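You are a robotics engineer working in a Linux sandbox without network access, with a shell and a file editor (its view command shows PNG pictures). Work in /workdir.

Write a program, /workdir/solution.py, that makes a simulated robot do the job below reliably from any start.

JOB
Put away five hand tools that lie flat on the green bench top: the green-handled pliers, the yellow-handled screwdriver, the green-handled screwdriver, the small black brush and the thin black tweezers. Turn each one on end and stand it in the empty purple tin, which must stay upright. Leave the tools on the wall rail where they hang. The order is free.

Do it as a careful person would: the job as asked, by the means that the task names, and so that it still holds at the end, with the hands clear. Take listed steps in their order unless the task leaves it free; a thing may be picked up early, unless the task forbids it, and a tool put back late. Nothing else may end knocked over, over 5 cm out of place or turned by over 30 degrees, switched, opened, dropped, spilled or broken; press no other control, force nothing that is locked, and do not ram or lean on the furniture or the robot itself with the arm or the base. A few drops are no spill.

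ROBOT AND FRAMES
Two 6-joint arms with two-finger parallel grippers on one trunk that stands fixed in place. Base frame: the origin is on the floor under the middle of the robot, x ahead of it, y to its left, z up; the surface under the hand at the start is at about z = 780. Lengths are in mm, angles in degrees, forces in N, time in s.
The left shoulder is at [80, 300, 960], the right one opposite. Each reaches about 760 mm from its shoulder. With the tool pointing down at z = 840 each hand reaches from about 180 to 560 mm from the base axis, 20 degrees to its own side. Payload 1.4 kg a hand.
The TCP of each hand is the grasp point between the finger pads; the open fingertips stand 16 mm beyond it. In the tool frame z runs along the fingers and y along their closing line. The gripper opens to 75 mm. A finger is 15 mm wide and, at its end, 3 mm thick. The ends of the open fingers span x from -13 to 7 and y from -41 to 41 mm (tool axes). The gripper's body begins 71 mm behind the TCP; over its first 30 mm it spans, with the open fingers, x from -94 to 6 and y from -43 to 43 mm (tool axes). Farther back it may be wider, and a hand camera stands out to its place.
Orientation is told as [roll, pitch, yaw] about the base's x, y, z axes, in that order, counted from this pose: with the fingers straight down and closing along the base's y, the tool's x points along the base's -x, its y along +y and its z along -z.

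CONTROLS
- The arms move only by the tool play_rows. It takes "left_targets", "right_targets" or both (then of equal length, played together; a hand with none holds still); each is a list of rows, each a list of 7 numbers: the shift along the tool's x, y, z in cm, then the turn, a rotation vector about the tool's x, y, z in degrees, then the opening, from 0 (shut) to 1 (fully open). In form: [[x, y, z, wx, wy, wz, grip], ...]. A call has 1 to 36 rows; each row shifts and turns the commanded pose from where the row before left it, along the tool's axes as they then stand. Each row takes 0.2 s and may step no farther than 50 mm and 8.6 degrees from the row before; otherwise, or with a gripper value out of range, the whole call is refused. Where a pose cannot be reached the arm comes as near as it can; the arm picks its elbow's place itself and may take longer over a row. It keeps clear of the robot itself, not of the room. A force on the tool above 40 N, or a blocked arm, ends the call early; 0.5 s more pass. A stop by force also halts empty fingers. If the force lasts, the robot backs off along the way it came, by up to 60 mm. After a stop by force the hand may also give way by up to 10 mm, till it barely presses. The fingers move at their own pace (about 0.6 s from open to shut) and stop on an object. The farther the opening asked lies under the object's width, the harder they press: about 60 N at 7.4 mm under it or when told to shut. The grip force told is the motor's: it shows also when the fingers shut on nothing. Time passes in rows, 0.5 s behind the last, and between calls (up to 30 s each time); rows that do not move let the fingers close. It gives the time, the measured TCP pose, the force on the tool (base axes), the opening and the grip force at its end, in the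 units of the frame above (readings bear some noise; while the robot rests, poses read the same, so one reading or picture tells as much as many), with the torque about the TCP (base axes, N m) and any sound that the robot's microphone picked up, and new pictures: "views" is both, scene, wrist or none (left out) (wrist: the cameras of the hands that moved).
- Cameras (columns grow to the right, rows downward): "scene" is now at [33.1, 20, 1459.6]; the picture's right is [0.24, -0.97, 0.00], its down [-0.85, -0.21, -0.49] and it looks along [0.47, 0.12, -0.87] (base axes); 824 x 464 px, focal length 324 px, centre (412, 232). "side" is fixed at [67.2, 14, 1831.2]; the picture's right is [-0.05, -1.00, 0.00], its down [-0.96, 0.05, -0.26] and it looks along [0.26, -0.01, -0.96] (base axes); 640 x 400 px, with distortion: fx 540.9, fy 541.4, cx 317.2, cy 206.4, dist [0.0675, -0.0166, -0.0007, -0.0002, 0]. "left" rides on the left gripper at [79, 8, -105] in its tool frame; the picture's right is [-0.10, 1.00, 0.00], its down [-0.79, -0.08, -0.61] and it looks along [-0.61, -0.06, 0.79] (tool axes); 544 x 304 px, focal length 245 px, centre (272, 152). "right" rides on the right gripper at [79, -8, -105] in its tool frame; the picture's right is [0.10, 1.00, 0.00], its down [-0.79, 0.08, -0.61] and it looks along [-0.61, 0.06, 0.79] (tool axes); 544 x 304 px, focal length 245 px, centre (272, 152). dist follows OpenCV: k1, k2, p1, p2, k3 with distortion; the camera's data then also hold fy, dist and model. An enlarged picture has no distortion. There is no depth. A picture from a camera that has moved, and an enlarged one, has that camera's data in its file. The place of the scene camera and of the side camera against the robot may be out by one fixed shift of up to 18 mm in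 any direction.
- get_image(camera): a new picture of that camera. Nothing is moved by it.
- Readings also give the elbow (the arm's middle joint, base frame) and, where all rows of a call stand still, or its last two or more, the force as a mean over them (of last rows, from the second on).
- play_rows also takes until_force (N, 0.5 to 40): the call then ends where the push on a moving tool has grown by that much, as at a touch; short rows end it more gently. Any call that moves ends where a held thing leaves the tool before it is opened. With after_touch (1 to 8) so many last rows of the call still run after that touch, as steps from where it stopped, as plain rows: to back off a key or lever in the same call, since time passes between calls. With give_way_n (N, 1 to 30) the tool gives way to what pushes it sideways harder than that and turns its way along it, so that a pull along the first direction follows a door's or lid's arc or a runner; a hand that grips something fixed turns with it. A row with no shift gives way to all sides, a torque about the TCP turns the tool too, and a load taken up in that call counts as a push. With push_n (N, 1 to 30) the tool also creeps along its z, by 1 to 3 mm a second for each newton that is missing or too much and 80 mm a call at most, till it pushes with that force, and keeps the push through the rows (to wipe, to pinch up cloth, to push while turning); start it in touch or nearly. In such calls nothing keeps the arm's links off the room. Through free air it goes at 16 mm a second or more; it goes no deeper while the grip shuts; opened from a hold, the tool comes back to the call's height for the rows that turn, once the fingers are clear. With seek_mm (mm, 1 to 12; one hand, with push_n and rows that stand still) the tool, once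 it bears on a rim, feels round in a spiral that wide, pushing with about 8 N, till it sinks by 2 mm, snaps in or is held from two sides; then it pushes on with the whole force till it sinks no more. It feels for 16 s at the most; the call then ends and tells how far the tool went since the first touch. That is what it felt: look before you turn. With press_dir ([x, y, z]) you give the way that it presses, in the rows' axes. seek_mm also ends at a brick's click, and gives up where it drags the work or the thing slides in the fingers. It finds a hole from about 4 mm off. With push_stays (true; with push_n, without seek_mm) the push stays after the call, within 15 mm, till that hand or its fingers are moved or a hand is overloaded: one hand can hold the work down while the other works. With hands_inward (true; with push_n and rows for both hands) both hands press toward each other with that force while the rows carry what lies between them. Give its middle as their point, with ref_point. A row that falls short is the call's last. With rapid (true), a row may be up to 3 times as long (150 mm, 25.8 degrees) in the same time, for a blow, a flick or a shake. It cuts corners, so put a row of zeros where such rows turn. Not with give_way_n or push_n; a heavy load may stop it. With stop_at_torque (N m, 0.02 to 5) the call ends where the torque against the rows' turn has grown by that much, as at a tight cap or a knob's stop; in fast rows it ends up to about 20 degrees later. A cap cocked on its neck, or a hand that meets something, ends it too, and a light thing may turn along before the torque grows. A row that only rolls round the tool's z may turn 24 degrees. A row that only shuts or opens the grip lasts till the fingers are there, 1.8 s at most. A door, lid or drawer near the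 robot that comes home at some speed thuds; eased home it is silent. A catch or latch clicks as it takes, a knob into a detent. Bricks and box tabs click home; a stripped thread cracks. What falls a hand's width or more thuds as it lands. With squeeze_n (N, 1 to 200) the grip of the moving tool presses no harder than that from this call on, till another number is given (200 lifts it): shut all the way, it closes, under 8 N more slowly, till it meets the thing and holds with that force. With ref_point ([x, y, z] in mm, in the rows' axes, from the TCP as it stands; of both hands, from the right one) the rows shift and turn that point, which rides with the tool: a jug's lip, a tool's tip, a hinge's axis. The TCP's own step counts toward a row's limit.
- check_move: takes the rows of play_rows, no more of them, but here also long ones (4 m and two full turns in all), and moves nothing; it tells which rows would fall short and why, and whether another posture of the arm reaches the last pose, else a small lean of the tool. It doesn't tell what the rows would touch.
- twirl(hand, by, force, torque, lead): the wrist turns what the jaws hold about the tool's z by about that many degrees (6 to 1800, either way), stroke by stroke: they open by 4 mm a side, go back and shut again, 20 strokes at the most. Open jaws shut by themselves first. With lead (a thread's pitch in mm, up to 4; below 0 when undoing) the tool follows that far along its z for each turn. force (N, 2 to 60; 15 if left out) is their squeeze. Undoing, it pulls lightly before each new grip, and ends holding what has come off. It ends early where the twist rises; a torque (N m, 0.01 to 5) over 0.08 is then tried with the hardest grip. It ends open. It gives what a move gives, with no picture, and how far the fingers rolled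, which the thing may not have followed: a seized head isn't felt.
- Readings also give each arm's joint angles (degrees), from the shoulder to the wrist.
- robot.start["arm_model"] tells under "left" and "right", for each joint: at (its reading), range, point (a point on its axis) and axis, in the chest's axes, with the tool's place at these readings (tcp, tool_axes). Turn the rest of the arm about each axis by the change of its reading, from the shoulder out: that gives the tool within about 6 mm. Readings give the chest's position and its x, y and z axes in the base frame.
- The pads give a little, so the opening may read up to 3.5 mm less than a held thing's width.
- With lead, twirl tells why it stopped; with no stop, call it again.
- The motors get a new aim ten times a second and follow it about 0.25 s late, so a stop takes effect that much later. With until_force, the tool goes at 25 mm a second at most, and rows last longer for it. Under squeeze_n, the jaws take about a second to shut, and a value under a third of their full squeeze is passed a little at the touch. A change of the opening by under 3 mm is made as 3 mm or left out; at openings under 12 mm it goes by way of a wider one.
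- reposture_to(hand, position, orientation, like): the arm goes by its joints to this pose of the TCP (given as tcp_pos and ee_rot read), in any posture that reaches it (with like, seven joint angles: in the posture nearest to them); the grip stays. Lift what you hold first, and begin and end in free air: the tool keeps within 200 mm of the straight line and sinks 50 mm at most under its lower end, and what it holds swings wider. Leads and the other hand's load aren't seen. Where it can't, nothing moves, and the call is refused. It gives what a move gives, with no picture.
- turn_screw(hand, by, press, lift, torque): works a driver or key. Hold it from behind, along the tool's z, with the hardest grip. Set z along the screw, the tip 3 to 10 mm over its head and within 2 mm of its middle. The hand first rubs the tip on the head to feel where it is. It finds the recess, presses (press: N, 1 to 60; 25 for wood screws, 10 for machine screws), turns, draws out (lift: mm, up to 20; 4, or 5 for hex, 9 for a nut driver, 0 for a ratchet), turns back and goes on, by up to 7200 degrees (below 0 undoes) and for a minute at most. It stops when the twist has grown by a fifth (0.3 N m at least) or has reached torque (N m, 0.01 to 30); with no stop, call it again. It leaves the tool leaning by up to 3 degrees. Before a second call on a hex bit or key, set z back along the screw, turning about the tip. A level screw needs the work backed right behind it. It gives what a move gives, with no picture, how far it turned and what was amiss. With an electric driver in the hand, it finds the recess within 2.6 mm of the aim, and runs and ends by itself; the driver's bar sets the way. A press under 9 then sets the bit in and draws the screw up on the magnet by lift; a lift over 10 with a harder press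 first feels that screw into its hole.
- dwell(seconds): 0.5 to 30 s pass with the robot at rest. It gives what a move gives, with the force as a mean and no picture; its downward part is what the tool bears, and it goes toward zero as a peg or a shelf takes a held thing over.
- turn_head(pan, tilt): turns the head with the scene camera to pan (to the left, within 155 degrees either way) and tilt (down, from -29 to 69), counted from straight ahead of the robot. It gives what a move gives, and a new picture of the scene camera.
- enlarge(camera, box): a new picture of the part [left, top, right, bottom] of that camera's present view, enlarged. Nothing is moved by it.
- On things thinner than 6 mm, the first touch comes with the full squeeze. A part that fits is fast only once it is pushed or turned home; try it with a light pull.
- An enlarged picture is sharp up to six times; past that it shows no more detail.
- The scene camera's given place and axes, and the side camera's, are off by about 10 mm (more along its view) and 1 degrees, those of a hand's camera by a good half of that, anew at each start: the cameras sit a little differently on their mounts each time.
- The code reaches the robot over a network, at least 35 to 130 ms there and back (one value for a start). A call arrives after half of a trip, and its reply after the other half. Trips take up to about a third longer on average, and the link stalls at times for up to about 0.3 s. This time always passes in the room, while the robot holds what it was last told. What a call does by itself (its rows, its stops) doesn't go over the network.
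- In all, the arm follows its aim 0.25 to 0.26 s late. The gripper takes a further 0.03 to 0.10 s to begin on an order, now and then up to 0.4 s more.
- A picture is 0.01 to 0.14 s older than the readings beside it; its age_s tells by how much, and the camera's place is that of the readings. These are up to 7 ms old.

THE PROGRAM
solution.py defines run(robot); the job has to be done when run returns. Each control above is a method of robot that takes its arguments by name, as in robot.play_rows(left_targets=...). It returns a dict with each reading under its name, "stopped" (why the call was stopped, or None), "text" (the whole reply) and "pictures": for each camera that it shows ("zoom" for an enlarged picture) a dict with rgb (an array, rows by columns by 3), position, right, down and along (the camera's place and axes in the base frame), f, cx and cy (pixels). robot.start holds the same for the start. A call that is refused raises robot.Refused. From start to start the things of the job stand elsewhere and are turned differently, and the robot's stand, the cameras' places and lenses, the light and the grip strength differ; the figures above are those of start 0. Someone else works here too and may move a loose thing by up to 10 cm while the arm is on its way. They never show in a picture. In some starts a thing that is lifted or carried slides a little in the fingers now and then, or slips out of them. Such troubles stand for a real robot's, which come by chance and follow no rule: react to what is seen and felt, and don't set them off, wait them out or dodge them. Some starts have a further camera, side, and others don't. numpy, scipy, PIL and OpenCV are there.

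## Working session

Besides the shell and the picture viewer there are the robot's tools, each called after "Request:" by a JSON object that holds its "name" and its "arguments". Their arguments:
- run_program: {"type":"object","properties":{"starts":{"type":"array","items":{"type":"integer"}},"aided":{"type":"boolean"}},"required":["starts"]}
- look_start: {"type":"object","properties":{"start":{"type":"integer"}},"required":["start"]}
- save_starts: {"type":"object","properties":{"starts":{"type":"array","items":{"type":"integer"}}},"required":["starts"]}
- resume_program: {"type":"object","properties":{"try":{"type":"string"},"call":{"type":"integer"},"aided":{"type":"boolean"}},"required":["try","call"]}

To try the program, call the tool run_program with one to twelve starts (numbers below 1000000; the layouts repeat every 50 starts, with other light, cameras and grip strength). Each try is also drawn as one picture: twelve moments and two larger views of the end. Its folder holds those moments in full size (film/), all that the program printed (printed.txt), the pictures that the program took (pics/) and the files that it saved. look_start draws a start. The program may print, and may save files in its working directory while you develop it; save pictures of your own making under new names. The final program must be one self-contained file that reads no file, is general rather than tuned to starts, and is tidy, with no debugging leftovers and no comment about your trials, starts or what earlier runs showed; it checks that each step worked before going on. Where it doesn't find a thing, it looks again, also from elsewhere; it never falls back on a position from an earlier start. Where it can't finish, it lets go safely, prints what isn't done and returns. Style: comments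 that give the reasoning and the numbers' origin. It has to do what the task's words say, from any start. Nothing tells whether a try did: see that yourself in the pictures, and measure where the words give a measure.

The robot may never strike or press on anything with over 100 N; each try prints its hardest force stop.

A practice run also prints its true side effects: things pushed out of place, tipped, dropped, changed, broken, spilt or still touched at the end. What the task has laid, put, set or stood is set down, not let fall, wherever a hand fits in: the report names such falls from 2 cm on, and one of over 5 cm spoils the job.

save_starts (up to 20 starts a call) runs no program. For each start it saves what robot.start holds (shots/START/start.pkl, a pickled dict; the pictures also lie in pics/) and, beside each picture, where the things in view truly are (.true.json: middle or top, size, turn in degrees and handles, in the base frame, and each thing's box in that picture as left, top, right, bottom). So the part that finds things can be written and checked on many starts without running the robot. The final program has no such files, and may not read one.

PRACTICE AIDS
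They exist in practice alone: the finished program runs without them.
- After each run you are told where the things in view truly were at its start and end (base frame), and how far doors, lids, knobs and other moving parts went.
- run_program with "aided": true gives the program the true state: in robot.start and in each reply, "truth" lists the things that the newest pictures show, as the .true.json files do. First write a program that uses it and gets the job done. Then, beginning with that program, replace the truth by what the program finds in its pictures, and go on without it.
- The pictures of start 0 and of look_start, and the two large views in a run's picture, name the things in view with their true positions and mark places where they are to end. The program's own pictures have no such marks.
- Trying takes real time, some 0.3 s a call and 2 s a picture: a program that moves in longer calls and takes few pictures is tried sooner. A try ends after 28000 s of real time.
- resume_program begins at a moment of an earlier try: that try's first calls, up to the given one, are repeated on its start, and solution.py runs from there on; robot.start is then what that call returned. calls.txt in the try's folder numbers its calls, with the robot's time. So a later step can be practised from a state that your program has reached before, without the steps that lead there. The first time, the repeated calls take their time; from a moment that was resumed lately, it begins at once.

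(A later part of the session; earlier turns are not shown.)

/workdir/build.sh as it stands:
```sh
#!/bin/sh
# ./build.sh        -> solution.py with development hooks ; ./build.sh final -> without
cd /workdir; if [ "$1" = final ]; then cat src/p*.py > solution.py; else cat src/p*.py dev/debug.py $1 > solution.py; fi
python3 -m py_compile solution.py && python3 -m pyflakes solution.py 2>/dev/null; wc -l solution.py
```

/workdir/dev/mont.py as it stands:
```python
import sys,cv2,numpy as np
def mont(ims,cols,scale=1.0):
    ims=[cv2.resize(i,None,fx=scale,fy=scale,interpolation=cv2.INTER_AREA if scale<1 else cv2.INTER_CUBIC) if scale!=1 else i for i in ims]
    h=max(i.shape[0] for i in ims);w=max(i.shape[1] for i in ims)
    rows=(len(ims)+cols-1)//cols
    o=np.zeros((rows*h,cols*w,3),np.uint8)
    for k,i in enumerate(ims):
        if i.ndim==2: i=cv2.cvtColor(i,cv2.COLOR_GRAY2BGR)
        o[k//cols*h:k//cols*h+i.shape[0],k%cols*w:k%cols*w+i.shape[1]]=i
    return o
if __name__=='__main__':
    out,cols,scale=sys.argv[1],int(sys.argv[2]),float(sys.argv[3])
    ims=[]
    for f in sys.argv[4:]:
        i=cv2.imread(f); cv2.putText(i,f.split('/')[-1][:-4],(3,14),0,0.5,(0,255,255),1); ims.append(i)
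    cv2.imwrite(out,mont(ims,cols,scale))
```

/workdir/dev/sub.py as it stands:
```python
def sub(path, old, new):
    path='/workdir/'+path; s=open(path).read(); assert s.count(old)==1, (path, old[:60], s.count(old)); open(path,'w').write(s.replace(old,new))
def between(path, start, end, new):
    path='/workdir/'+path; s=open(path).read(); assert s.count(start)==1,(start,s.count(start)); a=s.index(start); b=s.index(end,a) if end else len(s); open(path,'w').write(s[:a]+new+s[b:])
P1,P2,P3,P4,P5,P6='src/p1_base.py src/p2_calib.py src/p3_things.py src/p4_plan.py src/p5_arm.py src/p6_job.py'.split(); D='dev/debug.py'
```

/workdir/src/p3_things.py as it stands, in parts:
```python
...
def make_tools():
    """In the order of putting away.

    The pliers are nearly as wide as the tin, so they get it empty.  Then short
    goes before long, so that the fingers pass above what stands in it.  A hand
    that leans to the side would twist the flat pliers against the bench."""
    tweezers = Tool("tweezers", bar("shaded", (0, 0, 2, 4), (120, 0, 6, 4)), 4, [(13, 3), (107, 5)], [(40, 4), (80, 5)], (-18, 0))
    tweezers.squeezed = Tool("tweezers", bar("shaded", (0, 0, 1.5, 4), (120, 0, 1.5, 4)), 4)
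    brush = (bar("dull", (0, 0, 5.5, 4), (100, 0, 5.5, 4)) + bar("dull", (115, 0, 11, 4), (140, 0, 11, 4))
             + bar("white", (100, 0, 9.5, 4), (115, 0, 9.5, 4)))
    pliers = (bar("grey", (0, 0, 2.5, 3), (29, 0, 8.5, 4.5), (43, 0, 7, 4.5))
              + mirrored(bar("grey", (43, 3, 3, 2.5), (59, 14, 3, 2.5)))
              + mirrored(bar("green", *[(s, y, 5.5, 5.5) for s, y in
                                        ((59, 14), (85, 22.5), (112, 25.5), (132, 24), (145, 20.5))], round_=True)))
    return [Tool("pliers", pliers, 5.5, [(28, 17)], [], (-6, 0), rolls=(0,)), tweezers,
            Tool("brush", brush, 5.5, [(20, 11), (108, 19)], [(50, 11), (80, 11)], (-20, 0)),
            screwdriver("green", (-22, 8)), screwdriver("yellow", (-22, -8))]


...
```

View /workdir/v/a.png

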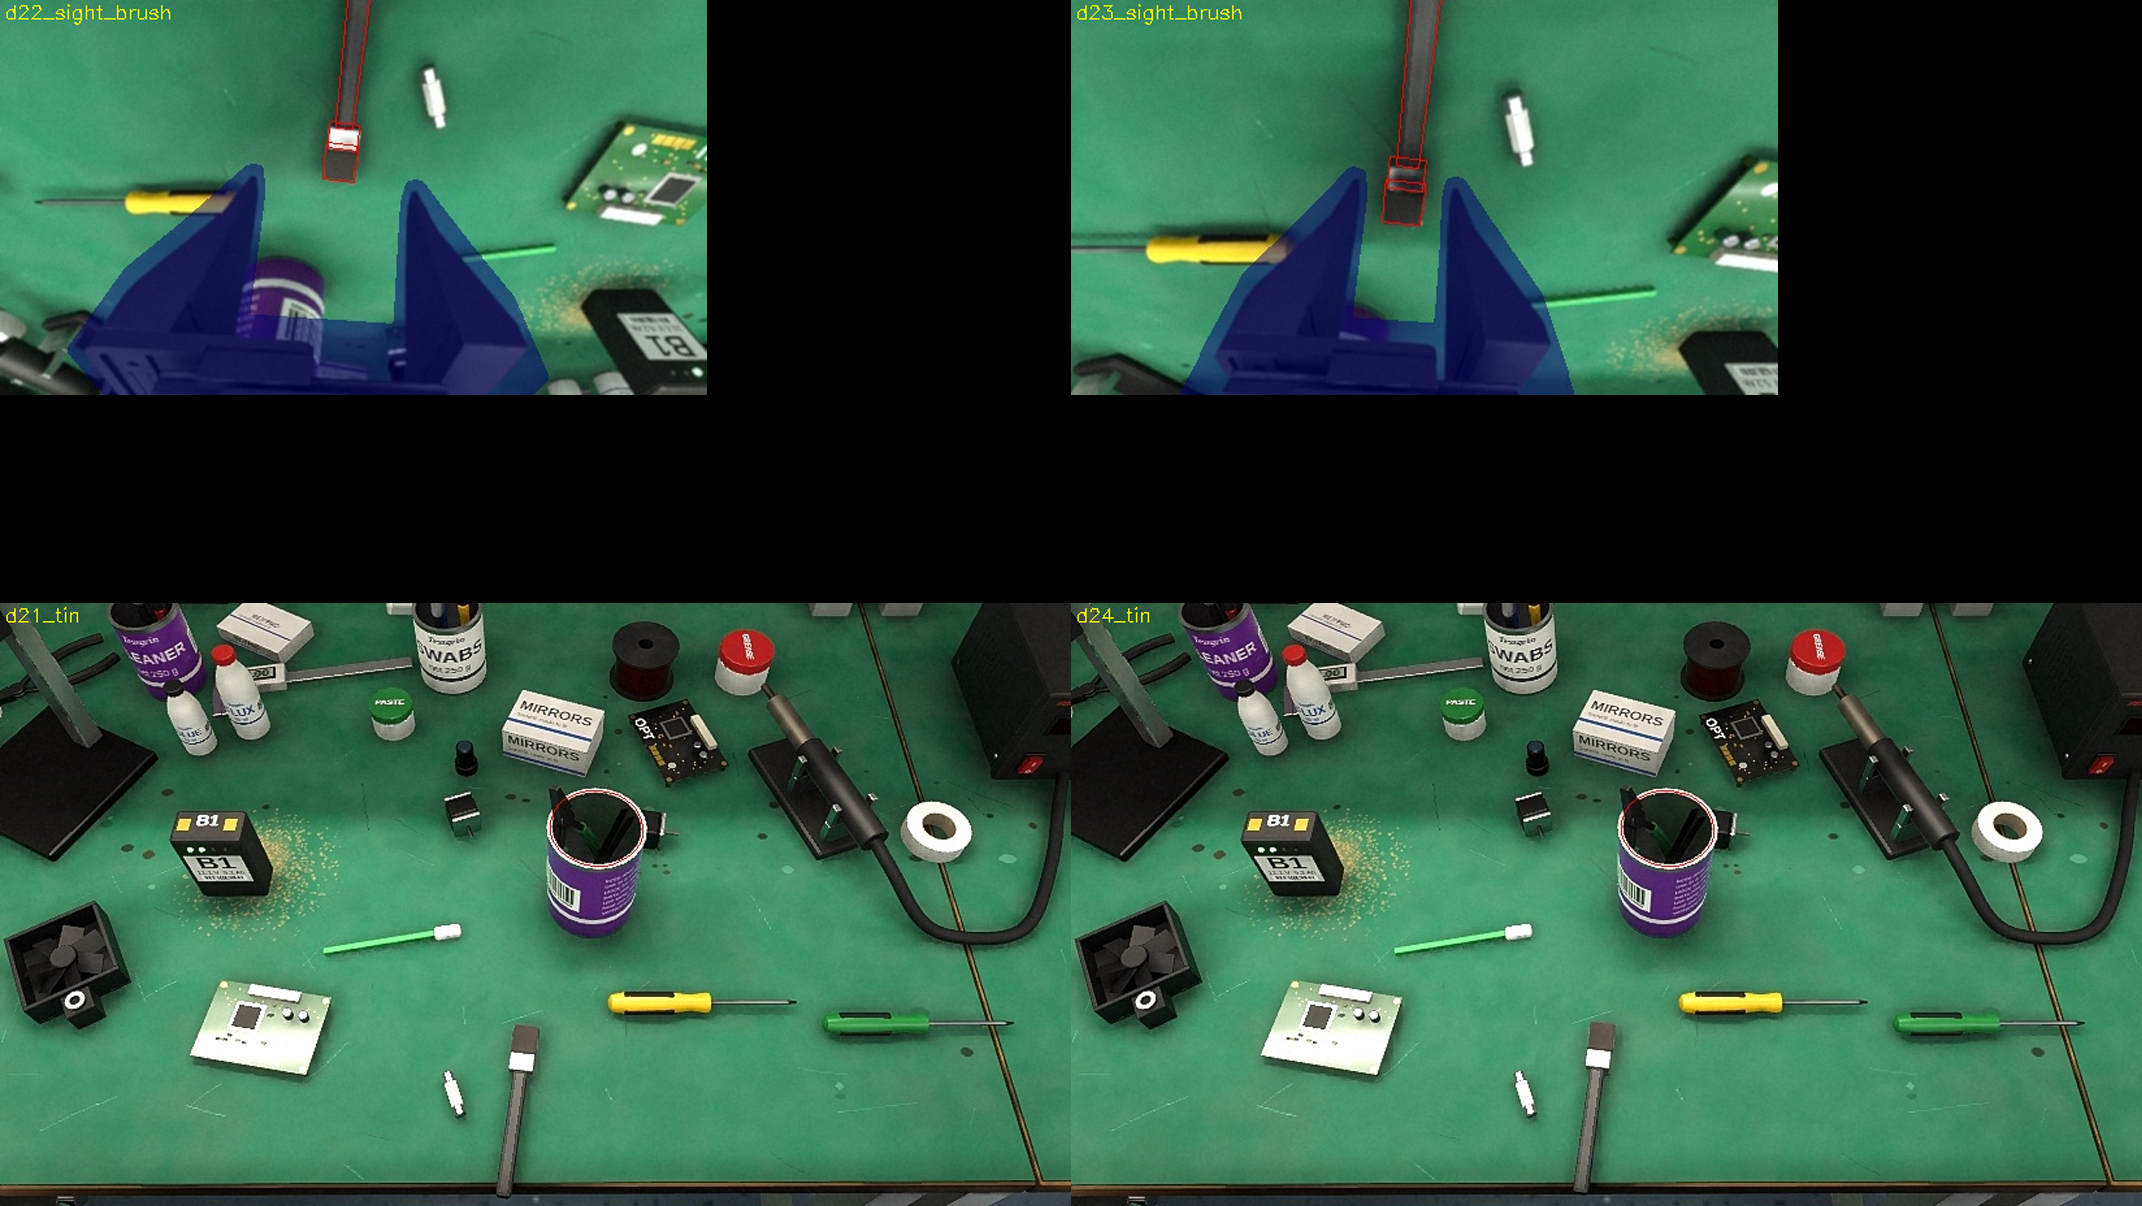

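```bash
cd /workdir/dev; python3 - <<'E'
from sub import *
sub(P3, "[(20, 11), (108, 19)]", "[(20, 11), (118, 22)]")
E
cd ..; ./build.sh
```

```text
1556 solution.py
```

Request:
{"name": "run_program", "arguments": {"starts": [6,14,15,16,17,18]}}

```text
start 6: the program ran to its end; ended at 454 s after 262 calls; force stops 0; side effects: none; picture: runs/014_start6/film.png
truly, at the start (base frame, mm): flat pliers middle [392.0, -287.0, 785.0], turned -180.0 degrees; tool tin middle [458.0, -32.0, 837.0], turned 89.0 degrees; anti-static brush middle [260.0, 35.0, 786.0], turned -7.0 degrees; cross-head screwdriver middle [350.0, -124.0, 789.0], turned -180.0 degrees; cross-head screwdriver middle [330.0, -304.0, 789.0], turned -180.0 degrees; tweezers middle [412.0, 58.0, 784.0], turned 2.0 degrees; splicer battery middle [480.0, 300.0, 826.0], turned -90.0 degrees; flat pliers moving half middle [363.0, -298.0, 785.0], turned to 0.0 degrees (shut 0.0, open 25.0); supply board middle [330.0, 250.0, 789.0], turned -100.0 degrees; hot air hose middle [472.0, -410.0, 795.0]; cooling fan module middle [380.0, 425.0, 794.0], turned -150.0 degrees; cooling fan rotor middle [390.0, 430.0, 796.0], turned to -0.0 degrees (shut 0.0, open 360.0); label tape middle [530.0, -370.0, 789.0], turned 180.0 degrees; hot air wand middle [585.0, -252.0, 834.0], turned 20.0 degrees; foam swab middle [414.0, 148.0, 784.0], turned -80.0 degrees; wand stand middle [578.0, -254.0, 812.0], turned 20.0 degrees
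truly, at the end (base frame, mm): flat pliers middle [480.0, -30.0, 854.0], turned 138.0 degrees; tool tin middle [458.0, -33.0, 837.0], turned 91.0 degrees; anti-static brush middle [473.0, -39.0, 853.0], turned 155.0 degrees; cross-head screwdriver middle [460.0, -37.0, 858.0], turned 152.0 degrees; cross-head screwdriver middle [449.0, -24.0, 856.0], turned 153.0 degrees; tweezers middle [475.0, -48.0, 843.0], turned -138.0 degrees; spare driver chuck middle [261.0, -595.0, 808.0], turned to -0.0 degrees (shut 0.0, open 360.0); chassis board screw middle [379.0, 644.0, 822.0], slid to 0.0 (shut 0.0, open 5.0); spare driver trigger middle [335.0, -646.0, 808.0], slid to -0.0 (shut 0.0, open 6.0); spare cordless driver middle [348.0, -656.0, 808.0], turned 177.0 degrees; spare driver direction slider middle [395.0, -571.0, 808.0], slid to 0.0 (shut 0.0, open 14.0); black test probe middle [280.0, 554.0, 785.0], turned -90.0 degrees; red test probe middle [250.0, 554.0, 785.0], turned -90.0 degrees; open splicer chassis middle [420.0, 710.0, 813.0], turned -82.0 degrees; cooling fan rotor middle [390.0, 430.0, 796.0], turned to -0.0 degrees (shut 0.0, open 360.0); cooling fan module middle [380.0, 425.0, 794.0], turned -150.0 degrees
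truly, parts that move: flat pliers moving half turns from 0 (shut) to 25 (open) degrees: 0 at the start, 0 to 0.3 on the way, 0.3 at the end; cooling fan rotor turns from 0 (shut) to 360 (open) degrees: -0 at the start, -0 to -0 on the way, -0 at the end; spare driver direction slider slides from 0 (shut) to 14 (open) mm: 0 at the start, 0 to 0 on the way, 0 at the end; chassis board screw slides from 0 (shut) to 5 (open) mm: 0 at the start, 0 to 0 on the way, 0 at the end; spare driver chuck turns from 0 (shut) to 360 (open) degrees: -0 at the start, -0 to -0 on the way, -0 at the end; spare driver trigger slides from 0 (shut) to 6 (open) mm: -0 at the start, -0 to -0 on the way, -0 at the end; tweezers sprung leg turns from 0 (shut) to 4 (open) degrees: -0 at the start, -0 to 4.2 on the way, -0 at the end; hot air station power switch turns from -7 (shut) to 7 (open) degrees: -7 at the start, -7 to -7 on the way, -7 at the end
pliR ok tweR lay tweR ok bruR lay bruL ok greR ok yelR ok | t 454 calls 262 cpu 48

start 14: the program ran to its end; ended at 410 s after 253 calls; force stops 0; side effects: none; picture: runs/014_start14/film.png
truly, at the start (base frame, mm): flat pliers middle [442.0, -187.0, 785.0], turned -180.0 degrees; tool tin middle [584.0, 89.0, 837.0], turned 172.0 degrees; anti-static brush middle [289.0, 60.0, 786.0], turned 104.0 degrees; cross-head screwdriver middle [400.0, -24.0, 789.0], turned -180.0 degrees; cross-head screwdriver middle [380.0, -204.0, 789.0], turned -180.0 degrees; tweezers middle [578.0, 287.0, 784.0], turned -100.0 degrees; supply board middle [380.0, 350.0, 789.0], turned -100.0 degrees; foam swab middle [464.0, 248.0, 784.0], turned -80.0 degrees; flat pliers moving half middle [413.0, -198.0, 785.0], turned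 to 0.0 degrees (shut 0.0, open 25.0); hot air hose middle [522.0, -310.0, 795.0]; suspect fuse middle [321.0, 185.0, 785.0], turned -70.0 degrees; splicer battery middle [530.0, 400.0, 826.0], turned -90.0 degrees; spare driver direction slider middle [445.0, -471.0, 808.0], slid to 0.0 (shut 0.0, open 14.0); label tape middle [580.0, -270.0, 789.0], turned 180.0 degrees; tweezers sprung leg middle [584.0, 287.0, 784.0], turned to -0.0 degrees (shut 0.0, open 4.0); spare driver chuck middle [311.0, -495.0, 808.0], turned to -0.0 degrees (shut 0.0, open 360.0)
truly, at the end (base frame, mm): flat pliers middle [597.0, 95.0, 852.0], turned 149.0 degrees; tool tin middle [583.0, 89.0, 837.0], turned 172.0 degrees; anti-static brush middle [591.0, 89.0, 852.0], turned 164.0 degrees; cross-head screwdriver middle [581.0, 82.0, 860.0], turned 144.0 degrees; cross-head screwdriver middle [569.0, 96.0, 857.0], turned 136.0 degrees; tweezers middle [596.0, 81.0, 842.0], turned 113.0 degrees; spare driver chuck middle [311.0, -495.0, 808.0], turned to -0.0 degrees (shut 0.0, open 360.0); red test probe middle [300.0, 654.0, 785.0], turned -90.0 degrees; spare driver trigger middle [385.0, -546.0, 808.0], slid to -0.0 (shut 0.0, open 6.0); black test probe middle [330.0, 654.0, 785.0], turned -90.0 degrees; spare cordless driver middle [398.0, -556.0, 808.0], turned 177.0 degrees; rubber foot middle [300.0, -685.0, 789.0], turned -80.0 degrees; cooling fan rotor middle [440.0, 530.0, 796.0], turned to -0.0 degrees (shut 0.0, open 360.0); cooling fan module middle [430.0, 525.0, 794.0], turned -150.0 degrees; microscope power key middle [600.0, 641.0, 1009.0], slid to -0.0 (shut 0.0, open 3.0); rubber foot middle [305.0, -711.0, 789.0], turned -80.0 degrees
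truly, parts that move: flat pliers moving half turns from 0 (shut) to 25 (open) degrees: 0 at the start, 0 to 0.3 on the way, 0.3 at the end; spare driver direction slider slides from 0 (shut) to 14 (open) mm: 0 at the start, 0 to 0 on the way, 0 at the end; tweezers sprung leg turns from 0 (shut) to 4 (open) degrees: -0 at the start, -0 to 4.2 on the way, -0 at the end; spare driver chuck turns from 0 (shut) to 360 (open) degrees: -0 at the start, -0 to -0 on the way, -0 at the end; spare driver trigger slides from 0 (shut) to 6 (open) mm: -0 at the start, -0 to -0 on the way, -0 at the end; hot air station power switch turns from -7 (shut) to 7 (open) degrees: -7 at the start, -7 to -7 on the way, -7 at the end; microscope power key slides from 0 (shut) to 3 (open) mm: -0 at the start, -0 to -0 on the way, -0 at the end; cooling fan rotor turns from 0 (shut) to 360 (open) degrees: -0 at the start, -0 to -0 on the way, -0 at the end
pliR ok tweL lay tweL ok bruL ok greR ok yelR ok | t 410 calls 253 cpu 42

start 15: the program ran to its end; ended at 442 s after 254 calls; force stops 0; side effects: none; picture: runs/014_start15/film.png
truly, at the start (base frame, mm): flat pliers middle [492.0, -187.0, 785.0], turned -180.0 degrees; tool tin middle [544.0, -5.0, 837.0], turned -10.0 degrees; anti-static brush middle [406.0, 106.0, 786.0], turned 23.0 degrees; cross-head screwdriver middle [450.0, -24.0, 789.0], turned -180.0 degrees; cross-head screwdriver middle [430.0, -204.0, 789.0], turned -180.0 degrees; tweezers middle [616.0, 283.0, 784.0], turned -144.0 degrees; supply board middle [430.0, 350.0, 789.0], turned -100.0 degrees; suspect fuse middle [371.0, 185.0, 785.0], turned -70.0 degrees; flat pliers moving half middle [463.0, -198.0, 785.0], turned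 to 0.0 degrees (shut 0.0, open 25.0); foam swab middle [514.0, 248.0, 784.0], turned -80.0 degrees; hot air hose middle [572.0, -310.0, 795.0]; spare driver direction slider middle [495.0, -471.0, 808.0], slid to 0.0 (shut 0.0, open 14.0); spare driver chuck middle [361.0, -495.0, 808.0], turned to -0.0 degrees (shut 0.0, open 360.0); splicer battery middle [580.0, 400.0, 826.0], turned -90.0 degrees; tweezers sprung leg middle [620.0, 279.0, 784.0], turned to -0.0 degrees (shut 0.0, open 4.0); label tape middle [630.0, -270.0, 789.0], turned 180.0 degrees
truly, at the end (base frame, mm): flat pliers middle [564.0, -1.0, 854.0], turned 141.0 degrees; tool tin middle [544.0, -6.0, 837.0], turned -8.0 degrees; anti-static brush middle [557.0, -17.0, 853.0], turned 113.0 degrees; cross-head screwdriver middle [547.0, -7.0, 859.0], turned 167.0 degrees; cross-head screwdriver middle [530.0, 2.0, 857.0], turned 119.0 degrees; tweezers middle [562.0, -23.0, 843.0], turned -140.0 degrees; spare driver chuck middle [361.0, -495.0, 808.0], turned to -0.0 degrees (shut 0.0, open 360.0); spare driver trigger middle [435.0, -546.0, 808.0], slid to -0.0 (shut 0.0, open 6.0); red test probe middle [350.0, 654.0, 785.0], turned -90.0 degrees; rubber foot middle [350.0, -685.0, 789.0], turned -80.0 degrees; black test probe middle [380.0, 654.0, 785.0], turned -90.0 degrees; spare cordless driver middle [448.0, -556.0, 808.0], turned 177.0 degrees; rubber foot middle [355.0, -711.0, 789.0], turned -80.0 degrees; rubber foot middle [359.0, -736.0, 789.0], turned -80.0 degrees; clear parts tub middle [402.0, -744.0, 810.0], turned -80.0 degrees; cooling fan rotor middle [490.0, 530.0, 796.0], turned to -0.0 degrees (shut 0.0, open 360.0)
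truly, parts that move: flat pliers moving half turns from 0 (shut) to 25 (open) degrees: 0 at the start, 0 to 1.7 on the way, 1.7 at the end; spare driver direction slider slides from 0 (shut) to 14 (open) mm: 0 at the start, 0 to 0 on the way, 0 at the end; spare driver chuck turns from 0 (shut) to 360 (open) degrees: -0 at the start, -0 to -0 on the way, -0 at the end; tweezers sprung leg turns from 0 (shut) to 4 (open) degrees: -0 at the start, -0 to 4.3 on the way, -0 at the end; spare driver trigger slides from 0 (shut) to 6 (open) mm: -0 at the start, -0 to -0 on the way, -0 at the end; hot air station power switch turns from -7 (shut) to 7 (open) degrees: -7 at the start, -7 to -7 on the way, -7 at the end; cooling fan rotor turns from 0 (shut) to 360 (open) degrees: -0 at the start, -0 to -0 on the way, -0 at the end; hot air station heat dial turns from 0 (shut) to 120 (open) degrees: 0 at the start, 0 to 0 on the way, 0 at the end
pliR ok tweL lay tweR ok bruL ok greR ok yelR ok | t 442 calls 254 cpu 44

start 16: the program ran to its end; ended at 442 s after 256 calls; force stops 0; side effects: none; picture: runs/014_start16/film.png
truly, at the start (base frame, mm): flat pliers middle [442.0, -237.0, 785.0], turned -180.0 degrees; tool tin middle [546.0, 49.0, 837.0], turned -164.0 degrees; anti-static brush middle [301.0, -44.0, 786.0], turned 169.0 degrees; cross-head screwdriver middle [400.0, -74.0, 789.0], turned -180.0 degrees; cross-head screwdriver middle [380.0, -254.0, 789.0], turned -180.0 degrees; tweezers middle [404.0, 150.0, 784.0], turned -75.0 degrees; supply board middle [380.0, 300.0, 789.0], turned -100.0 degrees; flat pliers moving half middle [413.0, -248.0, 785.0], turned to 0.0 degrees (shut 0.0, open 25.0); splicer battery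 middle [530.0, 350.0, 826.0], turned -90.0 degrees; hot air hose middle [522.0, -360.0, 795.0]; foam swab middle [464.0, 198.0, 784.0], turned -80.0 degrees; tweezers sprung leg middle [410.0, 152.0, 784.0], turned to -0.0 degrees (shut 0.0, open 4.0); cooling fan module middle [430.0, 475.0, 794.0], turned -150.0 degrees; cooling fan rotor middle [440.0, 480.0, 796.0], turned to -0.0 degrees (shut 0.0, open 360.0); label tape middle [580.0, -320.0, 789.0], turned 180.0 degrees; suspect fuse middle [321.0, 135.0, 785.0], turned -70.0 degrees
truly, at the end (base frame, mm): flat pliers middle [561.0, 59.0, 853.0], turned 150.0 degrees; tool tin middle [545.0, 49.0, 837.0], turned -164.0 degrees; anti-static brush middle [556.0, 50.0, 853.0], turned 158.0 degrees; cross-head screwdriver middle [545.0, 44.0, 859.0], turned 137.0 degrees; cross-head screwdriver middle [532.0, 57.0, 857.0], turned 142.0 degrees; tweezers middle [562.0, 43.0, 842.0], turned 118.0 degrees; spare driver chuck middle [311.0, -545.0, 808.0], turned to -0.0 degrees (shut 0.0, open 360.0); spare driver trigger middle [385.0, -596.0, 808.0], slid to -0.0 (shut 0.0, open 6.0); spare cordless driver middle [398.0, -606.0, 808.0], turned 177.0 degrees; red test probe middle [300.0, 604.0, 785.0], turned -90.0 degrees; black test probe middle [330.0, 604.0, 785.0], turned -90.0 degrees; microscope power key middle [600.0, 591.0, 1009.0], slid to -0.0 (shut 0.0, open 3.0); spare driver direction slider middle [445.0, -521.0, 808.0], slid to 0.0 (shut 0.0, open 14.0); rubber foot middle [300.0, -735.0, 789.0], turned -80.0 degrees; cooling fan rotor middle [440.0, 480.0, 796.0], turned to -0.0 degrees (shut 0.0, open 360.0); cooling fan module middle [430.0, 475.0, 794.0], turned -150.0 degrees
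truly, parts that move: flat pliers moving half turns from 0 (shut) to 25 (open) degrees: 0 at the start, 0 to 1.2 on the way, 1.2 at the end; tweezers sprung leg turns from 0 (shut) to 4 (open) degrees: -0 at the start, -0 to 4.2 on the way, 0.3 at the end; cooling fan rotor turns from 0 (shut) to 360 (open) degrees: -0 at the start, -0 to -0 on the way, -0 at the end; spare driver direction slider slides from 0 (shut) to 14 (open) mm: 0 at the start, 0 to 0 on the way, 0 at the end; spare driver trigger slides from 0 (shut) to 6 (open) mm: -0 at the start, -0 to -0 on the way, -0 at the end; hot air station heat dial turns from 0 (shut) to 120 (open) degrees: 0 at the start, 0 to 0 on the way, 0 at the end; microscope power key slides from 0 (shut) to 3 (open) mm: -0 at the start, -0 to -0 on the way, -0 at the end; spare driver chuck turns from 0 (shut) to 360 (open) degrees: -0 at the start, -0 to -0 on the way, -0 at the end
pliR ok tweR lay tweL ok bruL ok greR ok yelR ok | t 441 calls 256 cpu 43

start 17: the program ran to its end; ended at 79 s after 38 calls; force stops 0; side effects: none; picture: runs/014_start17/film.png
truly, at the start (base frame, mm): flat pliers middle [442.0, -287.0, 785.0], turned -180.0 degrees; tool tin middle [546.0, 3.0, 837.0], turned -90.0 degrees; anti-static brush middle [393.0, 79.0, 786.0], turned -114.0 degrees; cross-head screwdriver middle [400.0, -124.0, 789.0], turned -180.0 degrees; cross-head screwdriver middle [380.0, -304.0, 789.0], turned -180.0 degrees; tweezers middle [552.0, 229.0, 784.0], turned 158.0 degrees; flat pliers moving half middle [413.0, -298.0, 785.0], turned to 0.0 degrees (shut 0.0, open 25.0); supply board middle [380.0, 250.0, 789.0], turned -100.0 degrees; splicer battery middle [530.0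, 300.0, 826.0], turned -90.0 degrees; cooling fan module middle [430.0, 425.0, 794.0], turned -150.0 degrees; cooling fan rotor middle [440.0, 430.0, 796.0], turned to -0.0 degrees (shut 0.0, open 360.0); hot air hose middle [522.0, -410.0, 795.0]; tweezers sprung leg middle [550.0, 223.0, 784.0], turned to -0.0 degrees (shut 0.0, open 4.0); foam swab middle [464.0, 148.0, 784.0], turned -80.0 degrees; label tape middle [580.0, -370.0, 789.0], turned 180.0 degrees; hot air wand middle [635.0, -252.0, 834.0], turned 20.0 degrees
truly, at the end (base frame, mm): flat pliers middle [442.0, -287.0, 785.0], turned -180.0 degrees; tool tin middle [546.0, 3.0, 837.0], turned -90.0 degrees; anti-static brush middle [393.0, 79.0, 786.0], turned -114.0 degrees; cross-head screwdriver middle [400.0, -124.0, 789.0], turned -180.0 degrees; cross-head screwdriver middle [380.0, -304.0, 789.0], turned -180.0 degrees; tweezers middle [552.0, 229.0, 784.0], turned 158.0 degrees; spare driver chuck middle [311.0, -595.0, 808.0], turned to -0.0 degrees (shut 0.0, open 360.0); red test probe middle [300.0, 554.0, 785.0], turned -90.0 degrees; black test probe middle [330.0, 554.0, 785.0], turned -90.0 degrees; spare driver trigger middle [385.0, -646.0, 808.0], slid to -0.0 (shut 0.0, open 6.0); microscope power key middle [600.0, 541.0, 1009.0], slid to -0.0 (shut 0.0, open 3.0); spare cordless driver middle [398.0, -656.0, 808.0], turned 177.0 degrees; spare driver direction slider middle [445.0, -571.0, 808.0], slid to 0.0 (shut 0.0, open 14.0); cooling fan rotor middle [440.0, 430.0, 796.0], turned to -0.0 degrees (shut 0.0, open 360.0); cooling fan module middle [430.0, 425.0, 794.0], turned -150.0 degrees; red test lead middle [292.0, 769.0, 790.0]
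truly, parts that move: flat pliers moving half turns from 0 (shut) to 25 (open) degrees: 0 at the start, 0 to 0 on the way, 0 at the end; cooling fan rotor turns from 0 (shut) to 360 (open) degrees: -0 at the start, -0 to -0 on the way, -0 at the end; tweezers sprung leg turns from 0 (shut) to 4 (open) degrees: -0 at the start, -0 to -0 on the way, -0 at the end; spare driver direction slider slides from 0 (shut) to 14 (open) mm: 0 at the start, 0 to 0 on the way, 0 at the end; microscope power key slides from 0 (shut) to 3 (open) mm: -0 at the start, -0 to -0 on the way, -0 at the end; spare driver chuck turns from 0 (shut) to 360 (open) degrees: -0 at the start, -0 to -0 on the way, -0 at the end; spare driver trigger slides from 0 (shut) to 6 (open) mm: -0 at the start, -0 to -0 on the way, -0 at the end; hot air station power switch turns from -7 (shut) to 7 (open) degrees: -7 at the start, -7 to -7 on the way, -7 at the end
Stopped: the right hand's pictures do not match the head's.
Not done: pliers not in the tin.
Not done: tweezers not in the tin.
Not done: brush not in the tin.
Not done: green-handled screwdriver not in the tin.
Not done: yellow-handled screwdriver not in the tin.
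T:the right hand's pictures do not match the head's | t 79 calls 38 cpu 6

start 18: the program ran to its end; ended at 468 s after 267 calls; force stops 0; side effects: none; picture: runs/014_start18/film.png
truly, at the start (base frame, mm): flat pliers middle [442.0, -237.0, 785.0], turned -180.0 degrees; tool tin middle [506.0, -41.0, 837.0], turned 178.0 degrees; anti-static brush middle [309.0, 18.0, 786.0], turned 142.0 degrees; cross-head screwdriver middle [400.0, -74.0, 789.0], turned -180.0 degrees; cross-head screwdriver middle [380.0, -254.0, 789.0], turned -180.0 degrees; tweezers middle [633.0, 245.0, 784.0], turned 2.0 degrees; supply board middle [380.0, 300.0, 789.0], turned -100.0 degrees; flat pliers moving half middle [413.0, -248.0, 785.0], turned to 0.0 degrees (shut 0.0, open 25.0); splicer battery middle [530.0, 350.0, 826.0], turned -90.0 degrees; hot air hose middle [522.0, -360.0, 795.0]; foam swab middle [464.0, 198.0, 784.0], turned -80.0 degrees; cooling fan module middle [430.0, 475.0, 794.0], turned -150.0 degrees; cooling fan rotor middle [440.0, 480.0, 796.0], turned to -0.0 degrees (shut 0.0, open 360.0); label tape middle [580.0, -320.0, 789.0], turned 180.0 degrees; suspect fuse middle [321.0, 135.0, 785.0], turned -70.0 degrees; spare driver direction slider middle [445.0, -521.0, 808.0], slid to 0.0 (shut 0.0, open 14.0)
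truly, at the end (base frame, mm): flat pliers middle [518.0, -39.0, 851.0], turned 131.0 degrees; tool tin middle [504.0, -40.0, 837.0], turned 178.0 degrees; anti-static brush middle [509.0, -44.0, 852.0], turned 125.0 degrees; cross-head screwdriver middle [495.0, -47.0, 862.0], turned 164.0 degrees; cross-head screwdriver middle [493.0, -30.0, 857.0], turned 121.0 degrees; tweezers middle [513.0, -50.0, 842.0], turned 118.0 degrees; spare driver chuck middle [311.0, -545.0, 808.0], turned to -0.0 degrees (shut 0.0, open 360.0); red test probe middle [300.0, 604.0, 785.0], turned -90.0 degrees; spare driver trigger middle [385.0, -596.0, 808.0], slid to -0.0 (shut 0.0, open 6.0); black test probe middle [330.0, 604.0, 785.0], turned -90.0 degrees; spare cordless driver middle [398.0, -606.0, 808.0], turned 177.0 degrees; microscope power key middle [600.0, 591.0, 1009.0], slid to -0.0 (shut 0.0, open 3.0); spare driver direction slider middle [445.0, -521.0, 808.0], slid to 0.0 (shut 0.0, open 14.0); cooling fan rotor middle [440.0, 480.0, 796.0], turned to -0.0 degrees (shut 0.0, open 360.0); cooling fan module middle [430.0, 475.0, 794.0], turned -150.0 degrees; rubber foot middle [300.0, -735.0, 789.0], turned -80.0 degrees
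truly, parts that move: flat pliers moving half turns from 0 (shut) to 25 (open) degrees: 0 at the start, 0 to 0.2 on the way, 0.2 at the end; cooling fan rotor turns from 0 (shut) to 360 (open) degrees: -0 at the start, -0 to -0 on the way, -0 at the end; spare driver direction slider slides from 0 (shut) to 14 (open) mm: 0 at the start, 0 to 0 on the way, 0 at the end; spare driver chuck turns from 0 (shut) to 360 (open) degrees: -0 at the start, -0 to -0 on the way, -0 at the end; hot air station power switch turns from -7 (shut) to 7 (open) degrees: -7 at the start, -7 to -7 on the way, -7 at the end; spare driver trigger slides from 0 (shut) to 6 (open) mm: -0 at the start, -0 to -0 on the way, -0 at the end; microscope power key slides from 0 (shut) to 3 (open) mm: -0 at the start, -0 to -0 on the way, -0 at the end; tweezers sprung leg turns from 0 (shut) to 4 (open) degrees: -0 at the start, -0 to 4.3 on the way, -0 at the end
pliR ok tweL lay tweL ok bruR lay bruL ok greR ok yelR ok | t 468 calls 267 cpu 46
```

```bash
cd /workdir; cat runs/014_start17/log.txt; ls shots | tr '\n' ' '; R=runs/014_start17/pics; python3 dev/mont.py v/a.png 4 0.9 $(ls $R/0[1-4]*_right.png $R/0[1-4]*_left.png) $R/00[789]_zoom.png $R/010_zoom.png
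```

```text
    4 c2   TEXT 
   79 c38   no match right
   79 c38   no match right
   79 c38   no match right
   79 c38   no match right
   79 c38   no match right
   79 c38   TROUBLE in survey the right hand's pictures do not match the head's
0 1 10 11 12 13 14 15 16 17 18 19 2 3 4 5 6 7 8 9 
```

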